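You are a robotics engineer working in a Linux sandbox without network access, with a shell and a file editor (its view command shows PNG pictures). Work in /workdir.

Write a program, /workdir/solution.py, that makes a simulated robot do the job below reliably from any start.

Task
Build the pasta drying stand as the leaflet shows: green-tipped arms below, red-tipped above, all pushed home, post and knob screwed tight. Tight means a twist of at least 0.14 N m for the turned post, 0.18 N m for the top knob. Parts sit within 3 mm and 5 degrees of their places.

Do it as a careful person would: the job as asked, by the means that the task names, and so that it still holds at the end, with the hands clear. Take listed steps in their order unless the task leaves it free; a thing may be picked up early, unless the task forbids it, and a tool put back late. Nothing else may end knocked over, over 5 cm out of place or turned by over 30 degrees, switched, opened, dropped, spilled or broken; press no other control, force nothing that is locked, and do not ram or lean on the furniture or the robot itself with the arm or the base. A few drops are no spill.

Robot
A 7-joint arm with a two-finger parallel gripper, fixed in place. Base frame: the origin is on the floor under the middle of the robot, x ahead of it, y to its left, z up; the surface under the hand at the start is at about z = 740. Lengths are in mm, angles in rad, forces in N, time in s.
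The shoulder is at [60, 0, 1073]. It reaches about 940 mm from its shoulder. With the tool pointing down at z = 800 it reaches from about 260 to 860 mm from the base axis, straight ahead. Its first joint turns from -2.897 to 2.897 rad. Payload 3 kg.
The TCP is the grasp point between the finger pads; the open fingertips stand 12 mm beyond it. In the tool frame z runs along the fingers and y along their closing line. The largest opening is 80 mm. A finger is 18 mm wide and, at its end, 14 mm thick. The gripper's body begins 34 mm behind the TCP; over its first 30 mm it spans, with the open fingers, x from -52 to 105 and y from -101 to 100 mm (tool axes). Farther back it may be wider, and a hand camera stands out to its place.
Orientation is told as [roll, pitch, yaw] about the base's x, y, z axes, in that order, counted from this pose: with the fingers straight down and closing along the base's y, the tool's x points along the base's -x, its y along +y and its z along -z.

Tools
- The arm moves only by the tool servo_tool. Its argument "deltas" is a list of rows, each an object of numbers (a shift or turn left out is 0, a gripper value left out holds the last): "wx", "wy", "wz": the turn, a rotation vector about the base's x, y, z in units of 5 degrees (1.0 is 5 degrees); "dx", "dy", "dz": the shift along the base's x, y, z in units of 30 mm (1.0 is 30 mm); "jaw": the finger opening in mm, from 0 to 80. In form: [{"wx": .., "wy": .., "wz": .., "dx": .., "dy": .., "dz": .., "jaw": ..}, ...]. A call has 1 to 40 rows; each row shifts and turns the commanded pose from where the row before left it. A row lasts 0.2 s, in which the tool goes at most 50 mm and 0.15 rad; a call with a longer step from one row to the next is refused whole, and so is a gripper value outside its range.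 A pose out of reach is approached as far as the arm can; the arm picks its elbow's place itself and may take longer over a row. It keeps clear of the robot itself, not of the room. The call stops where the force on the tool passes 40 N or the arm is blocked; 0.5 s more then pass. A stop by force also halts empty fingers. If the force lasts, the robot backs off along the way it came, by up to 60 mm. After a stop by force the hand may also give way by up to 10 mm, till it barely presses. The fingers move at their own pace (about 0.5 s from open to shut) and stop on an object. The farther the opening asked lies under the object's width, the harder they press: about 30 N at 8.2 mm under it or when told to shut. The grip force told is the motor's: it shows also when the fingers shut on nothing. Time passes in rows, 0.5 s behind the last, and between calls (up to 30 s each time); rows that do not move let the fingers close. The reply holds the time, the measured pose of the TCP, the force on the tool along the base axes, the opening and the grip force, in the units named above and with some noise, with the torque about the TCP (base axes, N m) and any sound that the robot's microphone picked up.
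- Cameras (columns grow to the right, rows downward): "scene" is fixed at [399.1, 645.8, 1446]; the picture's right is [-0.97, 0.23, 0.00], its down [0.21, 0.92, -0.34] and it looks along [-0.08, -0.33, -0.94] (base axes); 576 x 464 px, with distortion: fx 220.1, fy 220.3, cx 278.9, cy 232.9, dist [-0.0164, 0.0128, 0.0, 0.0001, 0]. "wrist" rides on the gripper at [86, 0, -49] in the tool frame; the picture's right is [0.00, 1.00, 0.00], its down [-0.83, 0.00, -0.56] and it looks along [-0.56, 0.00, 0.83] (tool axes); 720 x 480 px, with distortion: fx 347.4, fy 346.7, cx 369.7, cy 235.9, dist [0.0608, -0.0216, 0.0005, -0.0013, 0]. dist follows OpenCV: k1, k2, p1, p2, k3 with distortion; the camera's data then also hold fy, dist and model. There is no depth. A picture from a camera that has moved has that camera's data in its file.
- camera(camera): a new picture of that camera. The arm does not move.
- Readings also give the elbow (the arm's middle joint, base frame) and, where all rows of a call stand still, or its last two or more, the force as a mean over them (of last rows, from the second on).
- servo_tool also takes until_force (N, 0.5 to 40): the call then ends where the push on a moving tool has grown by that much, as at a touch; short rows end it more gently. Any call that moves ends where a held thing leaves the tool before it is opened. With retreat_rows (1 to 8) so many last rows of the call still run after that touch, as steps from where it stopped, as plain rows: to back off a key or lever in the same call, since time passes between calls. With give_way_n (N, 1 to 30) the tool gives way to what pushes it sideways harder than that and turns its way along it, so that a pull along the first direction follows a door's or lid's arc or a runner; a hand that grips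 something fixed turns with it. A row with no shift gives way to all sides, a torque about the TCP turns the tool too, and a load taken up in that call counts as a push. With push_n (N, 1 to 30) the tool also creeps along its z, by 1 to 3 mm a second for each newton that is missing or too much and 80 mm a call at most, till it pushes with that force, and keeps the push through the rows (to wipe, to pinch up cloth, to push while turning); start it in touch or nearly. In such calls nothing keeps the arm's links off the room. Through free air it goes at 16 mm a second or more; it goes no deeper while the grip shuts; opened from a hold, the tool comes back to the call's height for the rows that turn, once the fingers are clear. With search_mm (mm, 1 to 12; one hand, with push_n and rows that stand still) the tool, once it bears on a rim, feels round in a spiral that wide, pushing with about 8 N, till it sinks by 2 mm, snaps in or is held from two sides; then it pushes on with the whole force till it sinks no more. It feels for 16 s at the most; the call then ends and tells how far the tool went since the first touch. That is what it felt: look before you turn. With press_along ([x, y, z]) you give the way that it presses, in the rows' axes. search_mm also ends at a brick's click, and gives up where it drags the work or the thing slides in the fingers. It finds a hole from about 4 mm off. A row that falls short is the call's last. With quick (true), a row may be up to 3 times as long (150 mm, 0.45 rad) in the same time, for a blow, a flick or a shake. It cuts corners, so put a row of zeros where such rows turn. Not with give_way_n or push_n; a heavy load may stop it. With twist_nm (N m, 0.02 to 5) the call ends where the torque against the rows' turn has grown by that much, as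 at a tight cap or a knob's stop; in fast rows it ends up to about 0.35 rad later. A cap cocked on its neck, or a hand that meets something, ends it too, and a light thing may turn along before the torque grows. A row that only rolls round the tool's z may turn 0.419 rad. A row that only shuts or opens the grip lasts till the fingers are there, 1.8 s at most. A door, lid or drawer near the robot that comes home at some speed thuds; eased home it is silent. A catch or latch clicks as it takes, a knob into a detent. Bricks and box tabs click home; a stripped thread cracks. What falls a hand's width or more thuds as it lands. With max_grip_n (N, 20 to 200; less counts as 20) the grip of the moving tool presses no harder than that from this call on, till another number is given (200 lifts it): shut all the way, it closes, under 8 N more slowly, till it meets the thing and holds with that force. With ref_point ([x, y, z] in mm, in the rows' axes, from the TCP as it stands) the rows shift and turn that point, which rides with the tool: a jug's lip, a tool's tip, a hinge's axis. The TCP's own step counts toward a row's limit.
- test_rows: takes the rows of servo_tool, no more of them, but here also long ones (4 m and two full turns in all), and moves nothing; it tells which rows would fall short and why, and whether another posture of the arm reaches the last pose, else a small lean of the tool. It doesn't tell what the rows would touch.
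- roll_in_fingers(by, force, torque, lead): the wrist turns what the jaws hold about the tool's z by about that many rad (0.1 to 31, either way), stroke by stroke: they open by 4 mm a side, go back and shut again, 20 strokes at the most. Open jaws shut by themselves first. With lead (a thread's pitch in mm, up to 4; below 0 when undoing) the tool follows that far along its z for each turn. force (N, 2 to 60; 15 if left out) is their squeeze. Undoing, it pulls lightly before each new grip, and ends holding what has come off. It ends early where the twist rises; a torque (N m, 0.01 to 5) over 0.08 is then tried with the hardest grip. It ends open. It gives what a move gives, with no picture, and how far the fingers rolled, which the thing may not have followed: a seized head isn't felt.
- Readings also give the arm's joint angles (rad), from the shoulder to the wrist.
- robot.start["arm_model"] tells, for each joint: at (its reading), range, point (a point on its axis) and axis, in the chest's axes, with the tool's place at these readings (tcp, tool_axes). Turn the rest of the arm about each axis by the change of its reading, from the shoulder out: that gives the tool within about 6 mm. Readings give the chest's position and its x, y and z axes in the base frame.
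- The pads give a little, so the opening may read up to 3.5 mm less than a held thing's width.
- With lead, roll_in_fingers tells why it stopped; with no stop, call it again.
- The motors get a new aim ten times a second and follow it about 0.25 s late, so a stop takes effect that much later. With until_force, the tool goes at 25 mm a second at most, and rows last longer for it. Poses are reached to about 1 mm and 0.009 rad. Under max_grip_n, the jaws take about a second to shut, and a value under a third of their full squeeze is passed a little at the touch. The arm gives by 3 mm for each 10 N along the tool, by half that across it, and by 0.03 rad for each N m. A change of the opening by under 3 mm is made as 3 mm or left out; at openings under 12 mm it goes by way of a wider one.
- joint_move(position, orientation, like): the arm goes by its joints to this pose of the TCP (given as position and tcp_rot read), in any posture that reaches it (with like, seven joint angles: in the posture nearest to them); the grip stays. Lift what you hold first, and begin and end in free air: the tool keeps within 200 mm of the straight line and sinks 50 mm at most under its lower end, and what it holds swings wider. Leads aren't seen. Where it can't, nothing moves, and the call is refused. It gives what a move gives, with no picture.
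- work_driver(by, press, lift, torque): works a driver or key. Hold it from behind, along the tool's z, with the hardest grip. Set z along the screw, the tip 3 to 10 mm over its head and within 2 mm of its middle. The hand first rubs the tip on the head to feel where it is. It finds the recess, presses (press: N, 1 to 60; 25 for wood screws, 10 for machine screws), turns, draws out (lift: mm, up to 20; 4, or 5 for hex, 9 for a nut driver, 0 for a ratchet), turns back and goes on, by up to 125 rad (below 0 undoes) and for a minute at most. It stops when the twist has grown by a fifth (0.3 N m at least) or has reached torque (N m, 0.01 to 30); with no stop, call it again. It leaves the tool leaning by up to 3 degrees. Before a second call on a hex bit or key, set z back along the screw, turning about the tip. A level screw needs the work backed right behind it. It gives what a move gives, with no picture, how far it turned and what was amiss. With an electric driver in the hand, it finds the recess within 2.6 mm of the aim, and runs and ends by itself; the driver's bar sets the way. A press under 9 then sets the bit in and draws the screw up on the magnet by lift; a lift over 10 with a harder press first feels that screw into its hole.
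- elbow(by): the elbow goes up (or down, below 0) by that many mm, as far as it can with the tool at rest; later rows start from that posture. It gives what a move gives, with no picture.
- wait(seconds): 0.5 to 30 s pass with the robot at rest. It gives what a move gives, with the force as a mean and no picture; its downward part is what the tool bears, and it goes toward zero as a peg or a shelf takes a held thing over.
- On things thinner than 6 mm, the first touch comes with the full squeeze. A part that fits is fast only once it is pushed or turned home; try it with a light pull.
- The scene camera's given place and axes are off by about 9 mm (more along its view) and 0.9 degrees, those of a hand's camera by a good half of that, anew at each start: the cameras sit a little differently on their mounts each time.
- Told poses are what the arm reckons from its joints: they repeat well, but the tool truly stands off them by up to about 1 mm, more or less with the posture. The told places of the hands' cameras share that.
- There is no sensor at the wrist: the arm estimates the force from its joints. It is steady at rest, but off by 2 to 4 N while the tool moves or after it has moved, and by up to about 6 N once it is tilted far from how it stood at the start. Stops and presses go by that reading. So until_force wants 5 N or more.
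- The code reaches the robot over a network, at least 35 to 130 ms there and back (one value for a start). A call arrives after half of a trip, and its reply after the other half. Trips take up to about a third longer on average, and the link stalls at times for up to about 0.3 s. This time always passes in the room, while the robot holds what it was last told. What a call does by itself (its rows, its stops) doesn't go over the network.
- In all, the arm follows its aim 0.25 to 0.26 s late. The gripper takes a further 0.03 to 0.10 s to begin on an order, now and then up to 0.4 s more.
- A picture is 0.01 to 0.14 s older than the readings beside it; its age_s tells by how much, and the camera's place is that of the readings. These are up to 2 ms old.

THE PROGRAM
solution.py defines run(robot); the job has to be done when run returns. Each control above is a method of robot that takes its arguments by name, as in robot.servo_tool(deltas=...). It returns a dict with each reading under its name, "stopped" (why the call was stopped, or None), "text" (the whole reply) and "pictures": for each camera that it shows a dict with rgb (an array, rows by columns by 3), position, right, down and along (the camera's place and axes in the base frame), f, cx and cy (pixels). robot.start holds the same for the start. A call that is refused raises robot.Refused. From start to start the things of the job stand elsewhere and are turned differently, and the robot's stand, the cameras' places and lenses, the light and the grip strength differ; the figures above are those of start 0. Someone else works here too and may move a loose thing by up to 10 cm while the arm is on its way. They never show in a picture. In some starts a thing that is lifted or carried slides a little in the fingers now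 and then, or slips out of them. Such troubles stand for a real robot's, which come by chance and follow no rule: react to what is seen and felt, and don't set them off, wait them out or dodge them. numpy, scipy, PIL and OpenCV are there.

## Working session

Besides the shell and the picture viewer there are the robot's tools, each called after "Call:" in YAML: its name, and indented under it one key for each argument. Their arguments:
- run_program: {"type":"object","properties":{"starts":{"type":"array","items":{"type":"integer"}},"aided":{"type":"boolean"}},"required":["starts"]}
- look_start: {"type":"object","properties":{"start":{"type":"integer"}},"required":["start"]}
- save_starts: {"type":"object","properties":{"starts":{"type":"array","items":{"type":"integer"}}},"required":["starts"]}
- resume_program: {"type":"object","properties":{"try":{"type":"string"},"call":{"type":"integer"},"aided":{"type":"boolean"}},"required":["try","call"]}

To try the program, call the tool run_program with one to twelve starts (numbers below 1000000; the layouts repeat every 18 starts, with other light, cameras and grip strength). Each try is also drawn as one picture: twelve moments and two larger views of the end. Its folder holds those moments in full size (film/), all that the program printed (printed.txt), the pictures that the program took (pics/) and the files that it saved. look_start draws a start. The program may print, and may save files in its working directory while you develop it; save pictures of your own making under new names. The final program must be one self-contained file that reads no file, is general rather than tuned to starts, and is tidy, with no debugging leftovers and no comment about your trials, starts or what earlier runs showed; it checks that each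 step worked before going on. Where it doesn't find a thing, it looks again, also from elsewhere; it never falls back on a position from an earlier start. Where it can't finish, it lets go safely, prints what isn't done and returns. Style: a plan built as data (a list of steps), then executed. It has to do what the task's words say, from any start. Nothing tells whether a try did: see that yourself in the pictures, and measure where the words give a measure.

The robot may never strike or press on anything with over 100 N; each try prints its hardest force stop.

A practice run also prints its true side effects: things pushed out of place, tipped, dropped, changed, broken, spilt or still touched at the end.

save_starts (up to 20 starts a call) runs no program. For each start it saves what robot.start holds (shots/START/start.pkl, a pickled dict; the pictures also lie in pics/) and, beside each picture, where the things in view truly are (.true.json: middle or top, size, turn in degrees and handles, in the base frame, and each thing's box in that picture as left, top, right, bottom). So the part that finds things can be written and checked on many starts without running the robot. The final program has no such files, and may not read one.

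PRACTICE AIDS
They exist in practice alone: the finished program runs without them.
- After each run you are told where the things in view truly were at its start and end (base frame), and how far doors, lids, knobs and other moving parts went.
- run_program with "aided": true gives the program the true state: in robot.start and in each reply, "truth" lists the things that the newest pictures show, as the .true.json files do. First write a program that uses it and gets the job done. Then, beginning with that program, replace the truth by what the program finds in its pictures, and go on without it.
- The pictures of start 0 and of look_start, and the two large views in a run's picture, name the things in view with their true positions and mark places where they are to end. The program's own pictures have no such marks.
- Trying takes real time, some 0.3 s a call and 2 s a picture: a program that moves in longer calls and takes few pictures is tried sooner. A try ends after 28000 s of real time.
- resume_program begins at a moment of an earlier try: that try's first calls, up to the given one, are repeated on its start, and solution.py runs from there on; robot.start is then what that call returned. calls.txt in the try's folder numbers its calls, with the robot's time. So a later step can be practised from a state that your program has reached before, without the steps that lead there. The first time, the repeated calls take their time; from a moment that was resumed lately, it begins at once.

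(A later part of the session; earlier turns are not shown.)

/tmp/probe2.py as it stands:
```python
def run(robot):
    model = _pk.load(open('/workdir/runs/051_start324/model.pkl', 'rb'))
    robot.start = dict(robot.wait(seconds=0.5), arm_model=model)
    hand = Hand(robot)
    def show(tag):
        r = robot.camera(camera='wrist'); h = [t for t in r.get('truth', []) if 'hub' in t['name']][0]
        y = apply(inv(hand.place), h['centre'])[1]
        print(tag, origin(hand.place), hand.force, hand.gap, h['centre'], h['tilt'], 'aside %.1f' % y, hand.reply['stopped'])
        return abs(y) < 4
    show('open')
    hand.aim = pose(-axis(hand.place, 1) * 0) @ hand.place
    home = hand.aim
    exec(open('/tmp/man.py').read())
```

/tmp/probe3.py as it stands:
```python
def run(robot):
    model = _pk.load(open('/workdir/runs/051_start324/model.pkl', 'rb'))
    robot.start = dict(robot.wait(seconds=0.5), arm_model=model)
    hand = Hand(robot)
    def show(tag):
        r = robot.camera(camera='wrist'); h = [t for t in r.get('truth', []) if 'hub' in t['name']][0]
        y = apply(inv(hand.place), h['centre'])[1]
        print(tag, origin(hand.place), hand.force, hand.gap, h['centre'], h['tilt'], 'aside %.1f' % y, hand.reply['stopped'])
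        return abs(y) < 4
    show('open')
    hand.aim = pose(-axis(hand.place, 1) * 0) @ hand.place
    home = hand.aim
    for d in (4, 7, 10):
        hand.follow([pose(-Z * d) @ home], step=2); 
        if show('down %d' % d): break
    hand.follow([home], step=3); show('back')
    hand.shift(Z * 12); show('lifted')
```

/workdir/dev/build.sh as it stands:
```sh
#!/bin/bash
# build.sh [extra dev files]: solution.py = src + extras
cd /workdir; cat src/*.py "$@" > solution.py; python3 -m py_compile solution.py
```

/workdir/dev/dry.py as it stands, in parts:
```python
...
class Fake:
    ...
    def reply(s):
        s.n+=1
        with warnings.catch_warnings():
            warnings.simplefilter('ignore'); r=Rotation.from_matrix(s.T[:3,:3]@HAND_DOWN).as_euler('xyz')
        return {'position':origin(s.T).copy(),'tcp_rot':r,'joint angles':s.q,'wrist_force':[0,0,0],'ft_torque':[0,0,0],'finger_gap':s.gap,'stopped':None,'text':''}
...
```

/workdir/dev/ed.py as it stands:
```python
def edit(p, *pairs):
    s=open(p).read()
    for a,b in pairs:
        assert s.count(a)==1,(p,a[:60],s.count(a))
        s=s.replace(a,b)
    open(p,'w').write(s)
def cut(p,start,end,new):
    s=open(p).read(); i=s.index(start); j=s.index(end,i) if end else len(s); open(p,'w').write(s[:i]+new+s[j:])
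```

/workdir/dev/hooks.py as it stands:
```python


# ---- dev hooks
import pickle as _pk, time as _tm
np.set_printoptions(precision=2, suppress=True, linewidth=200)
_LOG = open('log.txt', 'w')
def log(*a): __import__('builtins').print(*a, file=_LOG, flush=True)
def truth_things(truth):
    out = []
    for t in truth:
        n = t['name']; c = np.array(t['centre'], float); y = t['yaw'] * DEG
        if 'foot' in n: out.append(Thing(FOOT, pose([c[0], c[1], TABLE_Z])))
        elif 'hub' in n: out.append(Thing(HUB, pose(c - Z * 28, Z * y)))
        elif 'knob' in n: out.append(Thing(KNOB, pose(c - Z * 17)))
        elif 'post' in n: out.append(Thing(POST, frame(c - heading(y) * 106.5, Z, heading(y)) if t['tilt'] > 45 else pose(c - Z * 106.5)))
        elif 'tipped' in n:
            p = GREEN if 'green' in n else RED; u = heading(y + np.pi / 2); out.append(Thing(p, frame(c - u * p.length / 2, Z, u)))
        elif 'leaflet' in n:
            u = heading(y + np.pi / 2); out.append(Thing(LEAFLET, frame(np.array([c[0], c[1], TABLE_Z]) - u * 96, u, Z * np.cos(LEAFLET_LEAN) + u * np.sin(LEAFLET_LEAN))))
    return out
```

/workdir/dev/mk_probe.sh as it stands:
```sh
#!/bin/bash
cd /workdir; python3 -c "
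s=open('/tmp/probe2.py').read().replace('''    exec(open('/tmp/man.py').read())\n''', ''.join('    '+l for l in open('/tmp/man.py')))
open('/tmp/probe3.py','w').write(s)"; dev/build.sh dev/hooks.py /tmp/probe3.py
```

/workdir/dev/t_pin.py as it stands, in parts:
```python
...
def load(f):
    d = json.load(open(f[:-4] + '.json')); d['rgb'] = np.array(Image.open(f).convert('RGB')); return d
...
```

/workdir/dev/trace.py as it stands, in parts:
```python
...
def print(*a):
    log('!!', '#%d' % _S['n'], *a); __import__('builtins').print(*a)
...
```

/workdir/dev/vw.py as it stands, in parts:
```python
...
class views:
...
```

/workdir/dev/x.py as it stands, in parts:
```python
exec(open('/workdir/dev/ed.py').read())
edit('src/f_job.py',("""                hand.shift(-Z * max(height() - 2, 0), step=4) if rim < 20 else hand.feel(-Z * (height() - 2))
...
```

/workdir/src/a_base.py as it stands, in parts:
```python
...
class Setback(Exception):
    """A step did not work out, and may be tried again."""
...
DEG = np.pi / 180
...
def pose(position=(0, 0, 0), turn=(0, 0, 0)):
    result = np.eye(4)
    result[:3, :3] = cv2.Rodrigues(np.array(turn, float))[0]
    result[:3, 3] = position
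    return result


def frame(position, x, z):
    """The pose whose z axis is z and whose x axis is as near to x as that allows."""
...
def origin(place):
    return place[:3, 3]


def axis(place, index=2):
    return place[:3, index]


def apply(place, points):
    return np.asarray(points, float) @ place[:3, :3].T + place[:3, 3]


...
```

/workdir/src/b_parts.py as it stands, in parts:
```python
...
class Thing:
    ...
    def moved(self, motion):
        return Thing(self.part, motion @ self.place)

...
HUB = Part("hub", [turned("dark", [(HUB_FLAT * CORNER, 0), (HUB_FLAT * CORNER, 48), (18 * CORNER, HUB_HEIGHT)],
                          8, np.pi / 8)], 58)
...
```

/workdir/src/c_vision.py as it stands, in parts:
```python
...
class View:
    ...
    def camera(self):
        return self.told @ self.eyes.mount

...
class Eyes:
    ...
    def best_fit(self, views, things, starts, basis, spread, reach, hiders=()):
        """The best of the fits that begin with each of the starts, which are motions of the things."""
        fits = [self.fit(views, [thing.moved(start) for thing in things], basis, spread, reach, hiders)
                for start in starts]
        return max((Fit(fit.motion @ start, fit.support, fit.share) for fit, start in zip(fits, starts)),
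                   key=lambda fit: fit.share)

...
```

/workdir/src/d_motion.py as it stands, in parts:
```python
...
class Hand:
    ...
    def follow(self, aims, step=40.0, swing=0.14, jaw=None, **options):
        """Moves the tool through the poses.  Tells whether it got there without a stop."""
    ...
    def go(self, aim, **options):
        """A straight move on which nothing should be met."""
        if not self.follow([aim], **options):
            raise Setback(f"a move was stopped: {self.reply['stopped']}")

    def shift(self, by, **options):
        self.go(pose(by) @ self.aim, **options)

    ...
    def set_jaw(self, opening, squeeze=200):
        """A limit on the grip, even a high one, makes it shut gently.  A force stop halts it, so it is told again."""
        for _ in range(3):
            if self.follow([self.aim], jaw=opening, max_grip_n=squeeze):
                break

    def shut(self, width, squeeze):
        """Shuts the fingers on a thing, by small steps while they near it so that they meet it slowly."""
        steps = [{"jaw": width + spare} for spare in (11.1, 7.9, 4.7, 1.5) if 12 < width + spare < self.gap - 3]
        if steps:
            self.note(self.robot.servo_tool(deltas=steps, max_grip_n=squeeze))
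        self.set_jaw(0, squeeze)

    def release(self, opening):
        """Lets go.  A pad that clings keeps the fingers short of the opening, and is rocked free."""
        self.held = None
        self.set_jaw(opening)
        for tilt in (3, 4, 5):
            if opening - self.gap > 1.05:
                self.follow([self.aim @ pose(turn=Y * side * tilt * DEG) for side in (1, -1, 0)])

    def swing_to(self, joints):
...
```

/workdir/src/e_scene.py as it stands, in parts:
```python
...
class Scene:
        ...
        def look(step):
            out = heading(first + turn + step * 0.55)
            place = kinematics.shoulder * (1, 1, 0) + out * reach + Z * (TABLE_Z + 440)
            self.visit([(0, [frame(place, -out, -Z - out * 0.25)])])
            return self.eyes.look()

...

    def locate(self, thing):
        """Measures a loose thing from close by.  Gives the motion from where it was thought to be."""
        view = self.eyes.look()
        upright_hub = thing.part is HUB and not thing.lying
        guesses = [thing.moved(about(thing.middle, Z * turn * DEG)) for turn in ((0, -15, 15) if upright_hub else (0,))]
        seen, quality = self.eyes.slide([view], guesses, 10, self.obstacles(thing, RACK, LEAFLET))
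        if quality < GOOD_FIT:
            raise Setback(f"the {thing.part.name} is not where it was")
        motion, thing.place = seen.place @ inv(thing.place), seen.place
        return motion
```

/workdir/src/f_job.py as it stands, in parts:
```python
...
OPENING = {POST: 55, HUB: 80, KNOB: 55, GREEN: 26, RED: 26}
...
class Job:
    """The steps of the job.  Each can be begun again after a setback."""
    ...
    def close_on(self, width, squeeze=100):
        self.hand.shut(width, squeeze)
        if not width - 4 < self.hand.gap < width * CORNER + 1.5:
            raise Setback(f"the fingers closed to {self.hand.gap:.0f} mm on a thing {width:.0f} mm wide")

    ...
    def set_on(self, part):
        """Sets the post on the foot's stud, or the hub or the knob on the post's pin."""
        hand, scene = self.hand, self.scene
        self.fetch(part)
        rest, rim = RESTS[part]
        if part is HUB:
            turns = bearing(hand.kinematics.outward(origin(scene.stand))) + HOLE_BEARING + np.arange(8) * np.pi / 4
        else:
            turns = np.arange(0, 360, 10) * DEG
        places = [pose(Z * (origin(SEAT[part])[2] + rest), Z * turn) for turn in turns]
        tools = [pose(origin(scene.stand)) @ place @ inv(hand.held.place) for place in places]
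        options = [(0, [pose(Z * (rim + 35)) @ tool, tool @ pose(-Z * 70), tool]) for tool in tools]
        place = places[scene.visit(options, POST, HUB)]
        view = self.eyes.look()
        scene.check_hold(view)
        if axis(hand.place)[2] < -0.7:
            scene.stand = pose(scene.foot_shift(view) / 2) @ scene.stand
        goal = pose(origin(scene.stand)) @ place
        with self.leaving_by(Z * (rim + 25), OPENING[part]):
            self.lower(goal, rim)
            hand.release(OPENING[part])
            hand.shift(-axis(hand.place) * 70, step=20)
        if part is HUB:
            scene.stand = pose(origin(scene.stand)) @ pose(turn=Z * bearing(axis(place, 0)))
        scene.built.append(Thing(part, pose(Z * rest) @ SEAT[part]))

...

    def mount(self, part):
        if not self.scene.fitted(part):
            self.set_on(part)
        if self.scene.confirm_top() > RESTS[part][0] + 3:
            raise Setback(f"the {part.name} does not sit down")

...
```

```bash
cd /workdir; cat > /tmp/man.py <<'EOF'
home = pose(np.array((459.8, 114.8, 946.5)) - origin(hand.place)) @ hand.place
hand.follow([home]); 
hand.shut(58, 20); show('shut')
hand.set_jaw(80)
if not show('reopened'):
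    for t in (5, -5, 9, -9):
        hand.follow([home @ pose(turn=X * t * DEG)], swing=0.05)
        if show('tilt x %d' % t): break
    hand.follow([home], swing=0.05); show('back')
hand.shift(Z * 12); show('lifted')
EOF
dev/mk_probe.sh
```

```text
(no output)
```

Call:
resume_program:
  try: "056_start430"
  call: 209
  aided: true

```text
start 430: the program ran to its end; ended at 440 s after 14 calls; force stops 0; side effects: none; picture: runs/061_start430/film.png
truly, at the start (base frame, mm): marble foot middle [466.0, 109.0, 758.0], turned -151.0 degrees; arm hub middle [626.0, -54.0, 768.0], turned 170.0 degrees; long green-tipped arm middle [565.0, 543.0, 764.0], turned -90.0 degrees; long green-tipped arm middle [565.0, 501.0, 764.0], turned -90.0 degrees; long green-tipped arm middle [565.0, 459.0, 764.0], turned -90.0 degrees; long green-tipped arm middle [565.0, 417.0, 764.0], turned -90.0 degrees; short red-tipped arm middle [565.0, -117.0, 764.0], turned -90.0 degrees; short red-tipped arm middle [565.0, -159.0, 764.0], turned -90.0 degrees; short red-tipped arm middle [565.0, -201.0, 764.0], turned -90.0 degrees; short red-tipped arm middle [565.0, -243.0, 764.0], turned -90.0 degrees; turned post middle [629.0, 56.0, 758.0], turned -135.0 degrees; top knob middle [606.0, 324.0, 757.0], turned 43.0 degrees
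truly, at the end (base frame, mm): marble foot middle [460.0, 115.0, 758.0], turned -166.0 degrees; arm hub middle [460.0, 115.0, 935.0], turned -169.0 degrees; long green-tipped arm middle [565.0, 543.0, 764.0], turned -90.0 degrees; long green-tipped arm middle [565.0, 501.0, 764.0], turned -90.0 degrees; long green-tipped arm middle [565.0, 459.0, 764.0], turned -90.0 degrees; long green-tipped arm middle [565.0, 417.0, 764.0], turned -90.0 degrees; short red-tipped arm middle [565.0, -159.0, 764.0], turned -90.0 degrees; turned post middle [460.0, 115.0, 869.0], turned -141.0 degrees; top knob middle [606.0, 324.0, 757.0], turned 43.0 degrees
open [462.7 115.8 947.7] [5.1 0.6 2.6] 79.0 [453.0, 114.0, 938.0] 2 aside 9.9 None
shut [458.9 114.7 946.2] [5.4 1.9 0.4] 57.9 [459.0, 115.0, 936.0] 0 aside -0.2 None
reopened [461.2 114.9 948. ] [6.4 1.4 3.9] 79.2 [452.0, 113.0, 938.0] 3 aside 9.4 None
tilt x 5 [456.8 114.9 944.3] [-0.2  0.9 -0.2] 80.0 [460.0, 115.0, 935.0] 0 aside -2.4 None
back [457.  114.1 944.5] [-0.4  0.7 -0.4] 80.0 [460.0, 115.0, 935.0] 0 aside -3.1 None
lifted [457.2 114.4 956.6] [-0.3  0.   0. ] 80.0 [460.0, 115.0, 935.0] 0 aside -2.8 None
```

```bash
cd /workdir; cat > /tmp/g.py <<'EOF'
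import pickle,glob,collections,numpy as np
c=collections.defaultdict(list)
for f in sorted(glob.glob('/workdir/runs/0[45][0-9]_*/views.pkl'))[::2]:
    g=[v['gap'] for v in pickle.load(open(f,'rb')) if not v['held']]
    for o in (80,55,26,54,32):
        c[o]+=[x for x in g if abs(x-o)<(2.5 if o in (80,26,32) else 0.5)]
for o in (80,26,32): print(o,sorted(collections.Counter(c[o]).items()))
print(sorted(collections.Counter(c[55]+c[54]).items()))
EOF
timeout 400 python3 /tmp/g.py; sed -n 141,146p runs/028_start4/calls.txt
cat > /tmp/man.py <<'EOF'
hand.aim = home = pose(axis(hand.place, 1) * 0) @ hand.place
for t in (5, -5):
    hand.follow([home @ pose(turn=X * t * DEG)], swing=0.05); show('tilt x %d' % t)
hand.follow([home], swing=0.05); show('back')
hand.shift(Z * 12); show('lifted')
EOF
dev/mk_probe.sh
```

```text
80 [(79.4, 16), (79.5, 13), (79.6, 88), (79.7, 142), (79.8, 125), (79.9, 213), (80.0, 439), (80.1, 96)]
26 []
32 [(31.7, 16), (31.8, 8), (31.9, 16), (32.0, 20), (32.1, 4), (32.3, 4)]
[(54.0, 16), (54.1, 28), (54.2, 16), (54.3, 8), (54.4, 4), (54.6, 7), (54.7, 22), (54.8, 63), (54.9, 39), (55.0, 77), (55.1, 72), (55.2, 47), (55.3, 23), (55.4, 16)]
141 300.5 s servo_tool
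142 302.0 s servo_tool
143 305.8 s servo_tool
144 307.4 s servo_tool
145 308.3 s servo_tool
146 309.7 s servo_tool
```

Call:
resume_program:
  try: "028_start4"
  call: 144
  aided: true

```text
start 4: the program ran to its end; ended at 313 s after 10 calls; force stops 0; side effects: pasta hub is still touched; picture: runs/062_start4/film.png
truly, at the start (base frame, mm): marble foot middle [241.0, 442.0, 758.0], turned -18.0 degrees; arm hub middle [458.0, 430.0, 768.0], turned -33.0 degrees; long green-tipped arm middle [15.0, 783.0, 764.0], turned -45.0 degrees; long green-tipped arm middle [45.0, 754.0, 764.0], turned -45.0 degrees; long green-tipped arm middle [75.0, 724.0, 764.0], turned -45.0 degrees; long green-tipped arm middle [105.0, 694.0, 764.0], turned -45.0 degrees; short red-tipped arm middle [482.0, 317.0, 764.0], turned -45.0 degrees; short red-tipped arm middle [512.0, 287.0, 764.0], turned -45.0 degrees; short red-tipped arm middle [542.0, 257.0, 764.0], turned -45.0 degrees; short red-tipped arm middle [571.0, 228.0, 764.0], turned -45.0 degrees; turned post middle [173.0, 665.0, 758.0], turned -129.0 degrees; top knob middle [628.0, 351.0, 757.0], turned 162.0 degrees
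truly, at the end (base frame, mm): marble foot middle [240.0, 442.0, 758.0], turned -15.0 degrees; arm hub middle [240.0, 442.0, 946.0], turned 8.0 degrees; long green-tipped arm middle [15.0, 783.0, 764.0], turned -45.0 degrees; long green-tipped arm middle [45.0, 754.0, 764.0], turned -45.0 degrees; long green-tipped arm middle [75.0, 724.0, 764.0], turned -45.0 degrees; long green-tipped arm middle [105.0, 694.0, 764.0], turned -45.0 degrees; short red-tipped arm middle [482.0, 317.0, 764.0], turned -45.0 degrees; short red-tipped arm middle [512.0, 287.0, 764.0], turned -45.0 degrees; short red-tipped arm middle [542.0, 257.0, 764.0], turned -45.0 degrees; short red-tipped arm middle [571.0, 228.0, 764.0], turned -45.0 degrees; turned post middle [240.0, 442.0, 869.0], turned 10.0 degrees; top knob middle [628.0, 351.0, 757.0], turned 162.0 degrees; leaflet middle [460.0, 731.0, 873.0], turned -48.0 degrees
open [239.8 441.9 945.8] [ 1.2 -0.9 -0.2] 57.8 [240.0, 442.0, 935.0] 1 aside -0.1 None
tilt x 5 [240.1 441.4 946.4] [-1.3 -0.1 -0.5] 58.7 [240.0, 442.0, 935.0] 1 aside 0.1 None
tilt x -5 [240.6 442.4 946.7] [-1.3  0.3 -0.2] 58.5 [241.0, 442.0, 935.0] 1 aside -0.2 None
back [240.5 441.5 946.2] [ 2.5  2.9 -1.3] 58.1 [240.0, 442.0, 935.0] 1 aside -0.7 None
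lifted [240.5 441.7 956.8] [ 1.4 -1.7 -5.6] 58.1 [240.0, 442.0, 946.0] 1 aside -0.4 None
```

```bash
cd /workdir; diff -r src bak/src_055 && echo src_unchanged; cat > /tmp/e.py <<'EOF'
exec(open('/workdir/dev/ed.py').read())
edit('/workdir/src/d_motion.py',
('''        """Lets go.  A pad that clings keeps the fingers short of the opening, and is rocked free."""
        self.held = None
        self.set_jaw(opening)
        for tilt in (3, 4, 5):
            if opening - self.gap > 1.05:
                self.follow([self.aim @ pose(turn=Y * side * tilt * DEG) for side in (1, -1, 0)])
''',
'''        """Lets go.  Where the fingers stay short of the opening, a pad clings."""
        self.held = None
        self.set_jaw(opening)
        for tilt in (4, 5):
            if opening - self.gap > 1.05:
                self.peel(tilt * DEG)

    def peel(self, tilt):
        """Rocks the open hand to all sides, to free a pad that clings."""
        self.follow([self.aim @ pose(turn=way * tilt) for way in (X, -X, 0.6 * Y, -0.6 * Y, 0 * X)], swing=0.05)
'''))
edit('/workdir/src/e_scene.py',
('''    def locate(self, thing):
''',
'''    def clings(self, thing):
        """Tells whether a thing that has just been let go has followed one of the pads aside."""
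        view = self.eyes.look()
        across = axis(view.tool, 1)
        starts = [pose(across * aside) for aside in (0, -10, 10)]
        fit = self.eyes.best_fit([view], [thing], starts, view.tool, (2, 3, 2, 3, 2, 3), 4)
        return abs((apply(fit.motion, thing.middle) - origin(view.tool)) @ across) > 6

    def locate(self, thing):
'''))
edit('/workdir/src/f_job.py',
('''            hand.release(OPENING[part])
            hand.shift(-axis(hand.place) * 70, step=20)
        if part is HUB:
''',
'''            self.let_go()
            hand.shift(-axis(hand.place) * 70, step=20)
        if part is HUB:
'''),
('''    def mount(self, part):
''',
'''    def let_go(self):
        """Opens the hand round a part on the stand, and sees to it that no pad clings to the hub's flat faces."""
        hand, held = self.hand, self.hand.held
        hand.release(OPENING[held.part])
        tilts = [5, 7, 9, 9]
        while held.part is HUB and self.scene.clings(held.moved(hand.place)):
            if not tilts:
                self.close_on(HUB.width)
                hand.held = held
                raise Setback("the hub clings to a finger")
            hand.peel(tilts.pop(0) * DEG)

    def mount(self, part):
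'''))
EOF
python3 /tmp/e.py
cat > /tmp/probe4.py <<'EOF'
def run(robot):
    model = _pk.load(open('/workdir/runs/051_start324/model.pkl', 'rb'))
    robot.start = dict(robot.wait(seconds=0.5), arm_model=model, pictures=robot.camera(camera='wrist')['pictures'])
    job = Job(robot); hand = job.hand
    def show(tag):
        r = robot.camera(camera='wrist'); h = [t for t in r.get('truth', []) if 'hub' in t['name']][0]
        print(tag, hand.force, hand.gap, h['centre'], h['tilt'], 'aside %.1f' % apply(inv(hand.place), h['centre'])[1], hand.reply['stopped'])
        return h
    h = show('held')
    hand.held = Thing(HUB, frame(Z * 38, X, -Z))
    cl = job.scene.clings
    def clings(t):
        r = cl(t); show('clings? %s' % r); return r
    job.scene.clings = clings
    job.let_go()
    hand.shift(-axis(hand.place) * 70, step=20); show('lifted')
EOF
dev/build.sh dev/hooks.py /tmp/probe4.py
```

```text
src_unchanged
```

Call:
resume_program:
  try: "056_start430"
  call: 208
  aided: true

```text
start 430: the program ran to its end; ended at 437 s after 11 calls; force stops 0; side effects: none; picture: runs/063_start430/film.png
truly, at the start (base frame, mm): marble foot middle [466.0, 109.0, 758.0], turned -151.0 degrees; arm hub middle [626.0, -54.0, 768.0], turned 170.0 degrees; long green-tipped arm middle [565.0, 543.0, 764.0], turned -90.0 degrees; long green-tipped arm middle [565.0, 501.0, 764.0], turned -90.0 degrees; long green-tipped arm middle [565.0, 459.0, 764.0], turned -90.0 degrees; long green-tipped arm middle [565.0, 417.0, 764.0], turned -90.0 degrees; short red-tipped arm middle [565.0, -117.0, 764.0], turned -90.0 degrees; short red-tipped arm middle [565.0, -159.0, 764.0], turned -90.0 degrees; short red-tipped arm middle [565.0, -201.0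, 764.0], turned -90.0 degrees; short red-tipped arm middle [565.0, -243.0, 764.0], turned -90.0 degrees; turned post middle [629.0, 56.0, 758.0], turned -135.0 degrees; top knob middle [606.0, 324.0, 757.0], turned 43.0 degrees
truly, at the end (base frame, mm): marble foot middle [461.0, 115.0, 758.0], turned -166.0 degrees; arm hub middle [460.0, 116.0, 935.0], turned -167.0 degrees; long green-tipped arm middle [565.0, 543.0, 764.0], turned -90.0 degrees; long green-tipped arm middle [565.0, 501.0, 764.0], turned -90.0 degrees; long green-tipped arm middle [565.0, 459.0, 764.0], turned -90.0 degrees; long green-tipped arm middle [565.0, 417.0, 764.0], turned -90.0 degrees; short red-tipped arm middle [565.0, -117.0, 764.0], turned -90.0 degrees; short red-tipped arm middle [565.0, -159.0, 764.0], turned -90.0 degrees; short red-tipped arm middle [565.0, -201.0, 764.0], turned -90.0 degrees; short red-tipped arm middle [565.0, -243.0, 764.0], turned -90.0 degrees; turned post middle [461.0, 115.0, 869.0], turned -141.0 degrees; top knob middle [606.0, 324.0, 757.0], turned 43.0 degrees
held [0.3 0.  0.1] 57.8 [461.0, 115.0, 935.0] 0 aside -0.1 None
clings? True [4.5 1.3 1.5] 79.0 [453.0, 114.0, 938.0] 2 aside 9.9 None
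clings? False [-0.2  1.1  0.3] 79.6 [460.0, 116.0, 935.0] 0 aside 0.4 None
lifted [-1.6  0.5 -0.5] 79.6 [460.0, 116.0, 935.0] 0 aside -0.6 None
```

Call:
resume_program:
  try: "028_start4"
  call: 144
  aided: true

```text
start 4: the program ran to its end; ended at 314 s after 9 calls; force stops 0; side effects: none; picture: runs/064_start4/film.png
truly, at the start (base frame, mm): marble foot middle [241.0, 442.0, 758.0], turned -18.0 degrees; arm hub middle [458.0, 430.0, 768.0], turned -33.0 degrees; long green-tipped arm middle [15.0, 783.0, 764.0], turned -45.0 degrees; long green-tipped arm middle [45.0, 754.0, 764.0], turned -45.0 degrees; long green-tipped arm middle [75.0, 724.0, 764.0], turned -45.0 degrees; long green-tipped arm middle [105.0, 694.0, 764.0], turned -45.0 degrees; short red-tipped arm middle [482.0, 317.0, 764.0], turned -45.0 degrees; short red-tipped arm middle [512.0, 287.0, 764.0], turned -45.0 degrees; short red-tipped arm middle [542.0, 257.0, 764.0], turned -45.0 degrees; short red-tipped arm middle [571.0, 228.0, 764.0], turned -45.0 degrees; turned post middle [173.0, 665.0, 758.0], turned -129.0 degrees; top knob middle [628.0, 351.0, 757.0], turned 162.0 degrees
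truly, at the end (base frame, mm): marble foot middle [240.0, 442.0, 758.0], turned -16.0 degrees; arm hub middle [240.0, 442.0, 935.0], turned 7.0 degrees; long green-tipped arm middle [15.0, 783.0, 764.0], turned -45.0 degrees; long green-tipped arm middle [45.0, 754.0, 764.0], turned -45.0 degrees; long green-tipped arm middle [75.0, 724.0, 764.0], turned -45.0 degrees; long green-tipped arm middle [105.0, 694.0, 764.0], turned -45.0 degrees; short red-tipped arm middle [482.0, 317.0, 764.0], turned -45.0 degrees; short red-tipped arm middle [512.0, 287.0, 764.0], turned -45.0 degrees; short red-tipped arm middle [542.0, 257.0, 764.0], turned -45.0 degrees; short red-tipped arm middle [571.0, 228.0, 764.0], turned -45.0 degrees; turned post middle [240.0, 442.0, 869.0], turned 10.0 degrees; top knob middle [628.0, 351.0, 757.0], turned 162.0 degrees; leaflet middle [460.0, 731.0, 873.0], turned -48.0 degrees
held [ 1.2 -0.9 -0.2] 57.8 [240.0, 442.0, 935.0] 1 aside -0.1 None
clings? False [ 1.7 -0.5 -3.2] 79.7 [240.0, 442.0, 935.0] 0 aside -0.5 None
lifted [ 1.2 -1.3 -1.9] 79.7 [240.0, 442.0, 935.0] 0 aside -0.7 None
```

```bash
cd /workdir && ls && wc -l src/* && cat dev/build.sh && cat dev/measure.py
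```

```text
__pycache__
bak
dev
pics
runs
shots
solution.py
src
start0
   96 src/a_base.py
  118 src/b_parts.py
  363 src/c_vision.py
  330 src/d_motion.py
  269 src/e_scene.py
  548 src/f_job.py
 1724 total
#!/bin/bash
# build.sh [extra dev files]: solution.py = src + extras
cd /workdir; cat src/*.py "$@" > solution.py; python3 -m py_compile solution.py
# measure.py RUN START x y hubyaw : places of the arms at the end, from the run's last pictures
import sys, json, glob, pickle, types
exec(''.join(open(f).read() for f in sorted(glob.glob('/workdir/src/*.py'))))
from PIL import Image
run_dir, start = sys.argv[1], int(sys.argv[2]); x, y, yaw = map(float, sys.argv[3:6])
def load(f):
    d = json.load(open(f[:-4] + '.json')); d['rgb'] = np.array(Image.open(f).convert('RGB')); return d
files = sorted(glob.glob(f'/workdir/runs/{run_dir}/pics/*_wrist.png'))
st = dict(pickle.load(open(f'/workdir/shots/{start%18}/start.pkl', 'rb')), stopped=None)
pics = iter(files[1:])
robot = types.SimpleNamespace(start=st, Refused=KeyError, camera=lambda camera: dict(pictures=dict(wrist=load(next(pics)))))
job = Job(robot); Scene.visit = lambda *a: 0; Scene.find_loose = lambda *a: 0
job.scene.survey()
pics = iter(files[-11:]); views = [job.eyes.look() for _ in range(11)]
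s = job.scene; s.stand = pose([x, y, TABLE_Z], Z * yaw * DEG)
s.built = [Thing(p, SEAT[p]) for p in SEAT] + [Thing(p, h) for p in HOLES for h in HOLES[p]]
core = s.standing[:4]
fit = job.eyes.fit(views, core, s.stand, (3, 3, 0, 0, 0, 0.1), 4, s.standing[4:], mount_spread=(1, 1, 1, .3, .3, .3)); s.stand = fit.motion @ s.stand
print('core', {k: round(v, 2) for k, v in fit.support.items()}, origin(s.stand).round(1))
things = s.standing
for t in things[4:]:
    f = job.eyes.fit(views, [t], t.place, (1, 1, 3, 2, 3, 0), 6, [o for o in things if o is not t])
    m = t.moved(f.motion); d = m.middle - t.middle
    print(t.part.name[:5], m.middle.round(1), 'along %.1f dz %.1f droop %.1f q %.2f' % (d @ axis(t.place), d[2], -np.degrees(np.arcsin(axis(m.place)[2])), f.quality))
```

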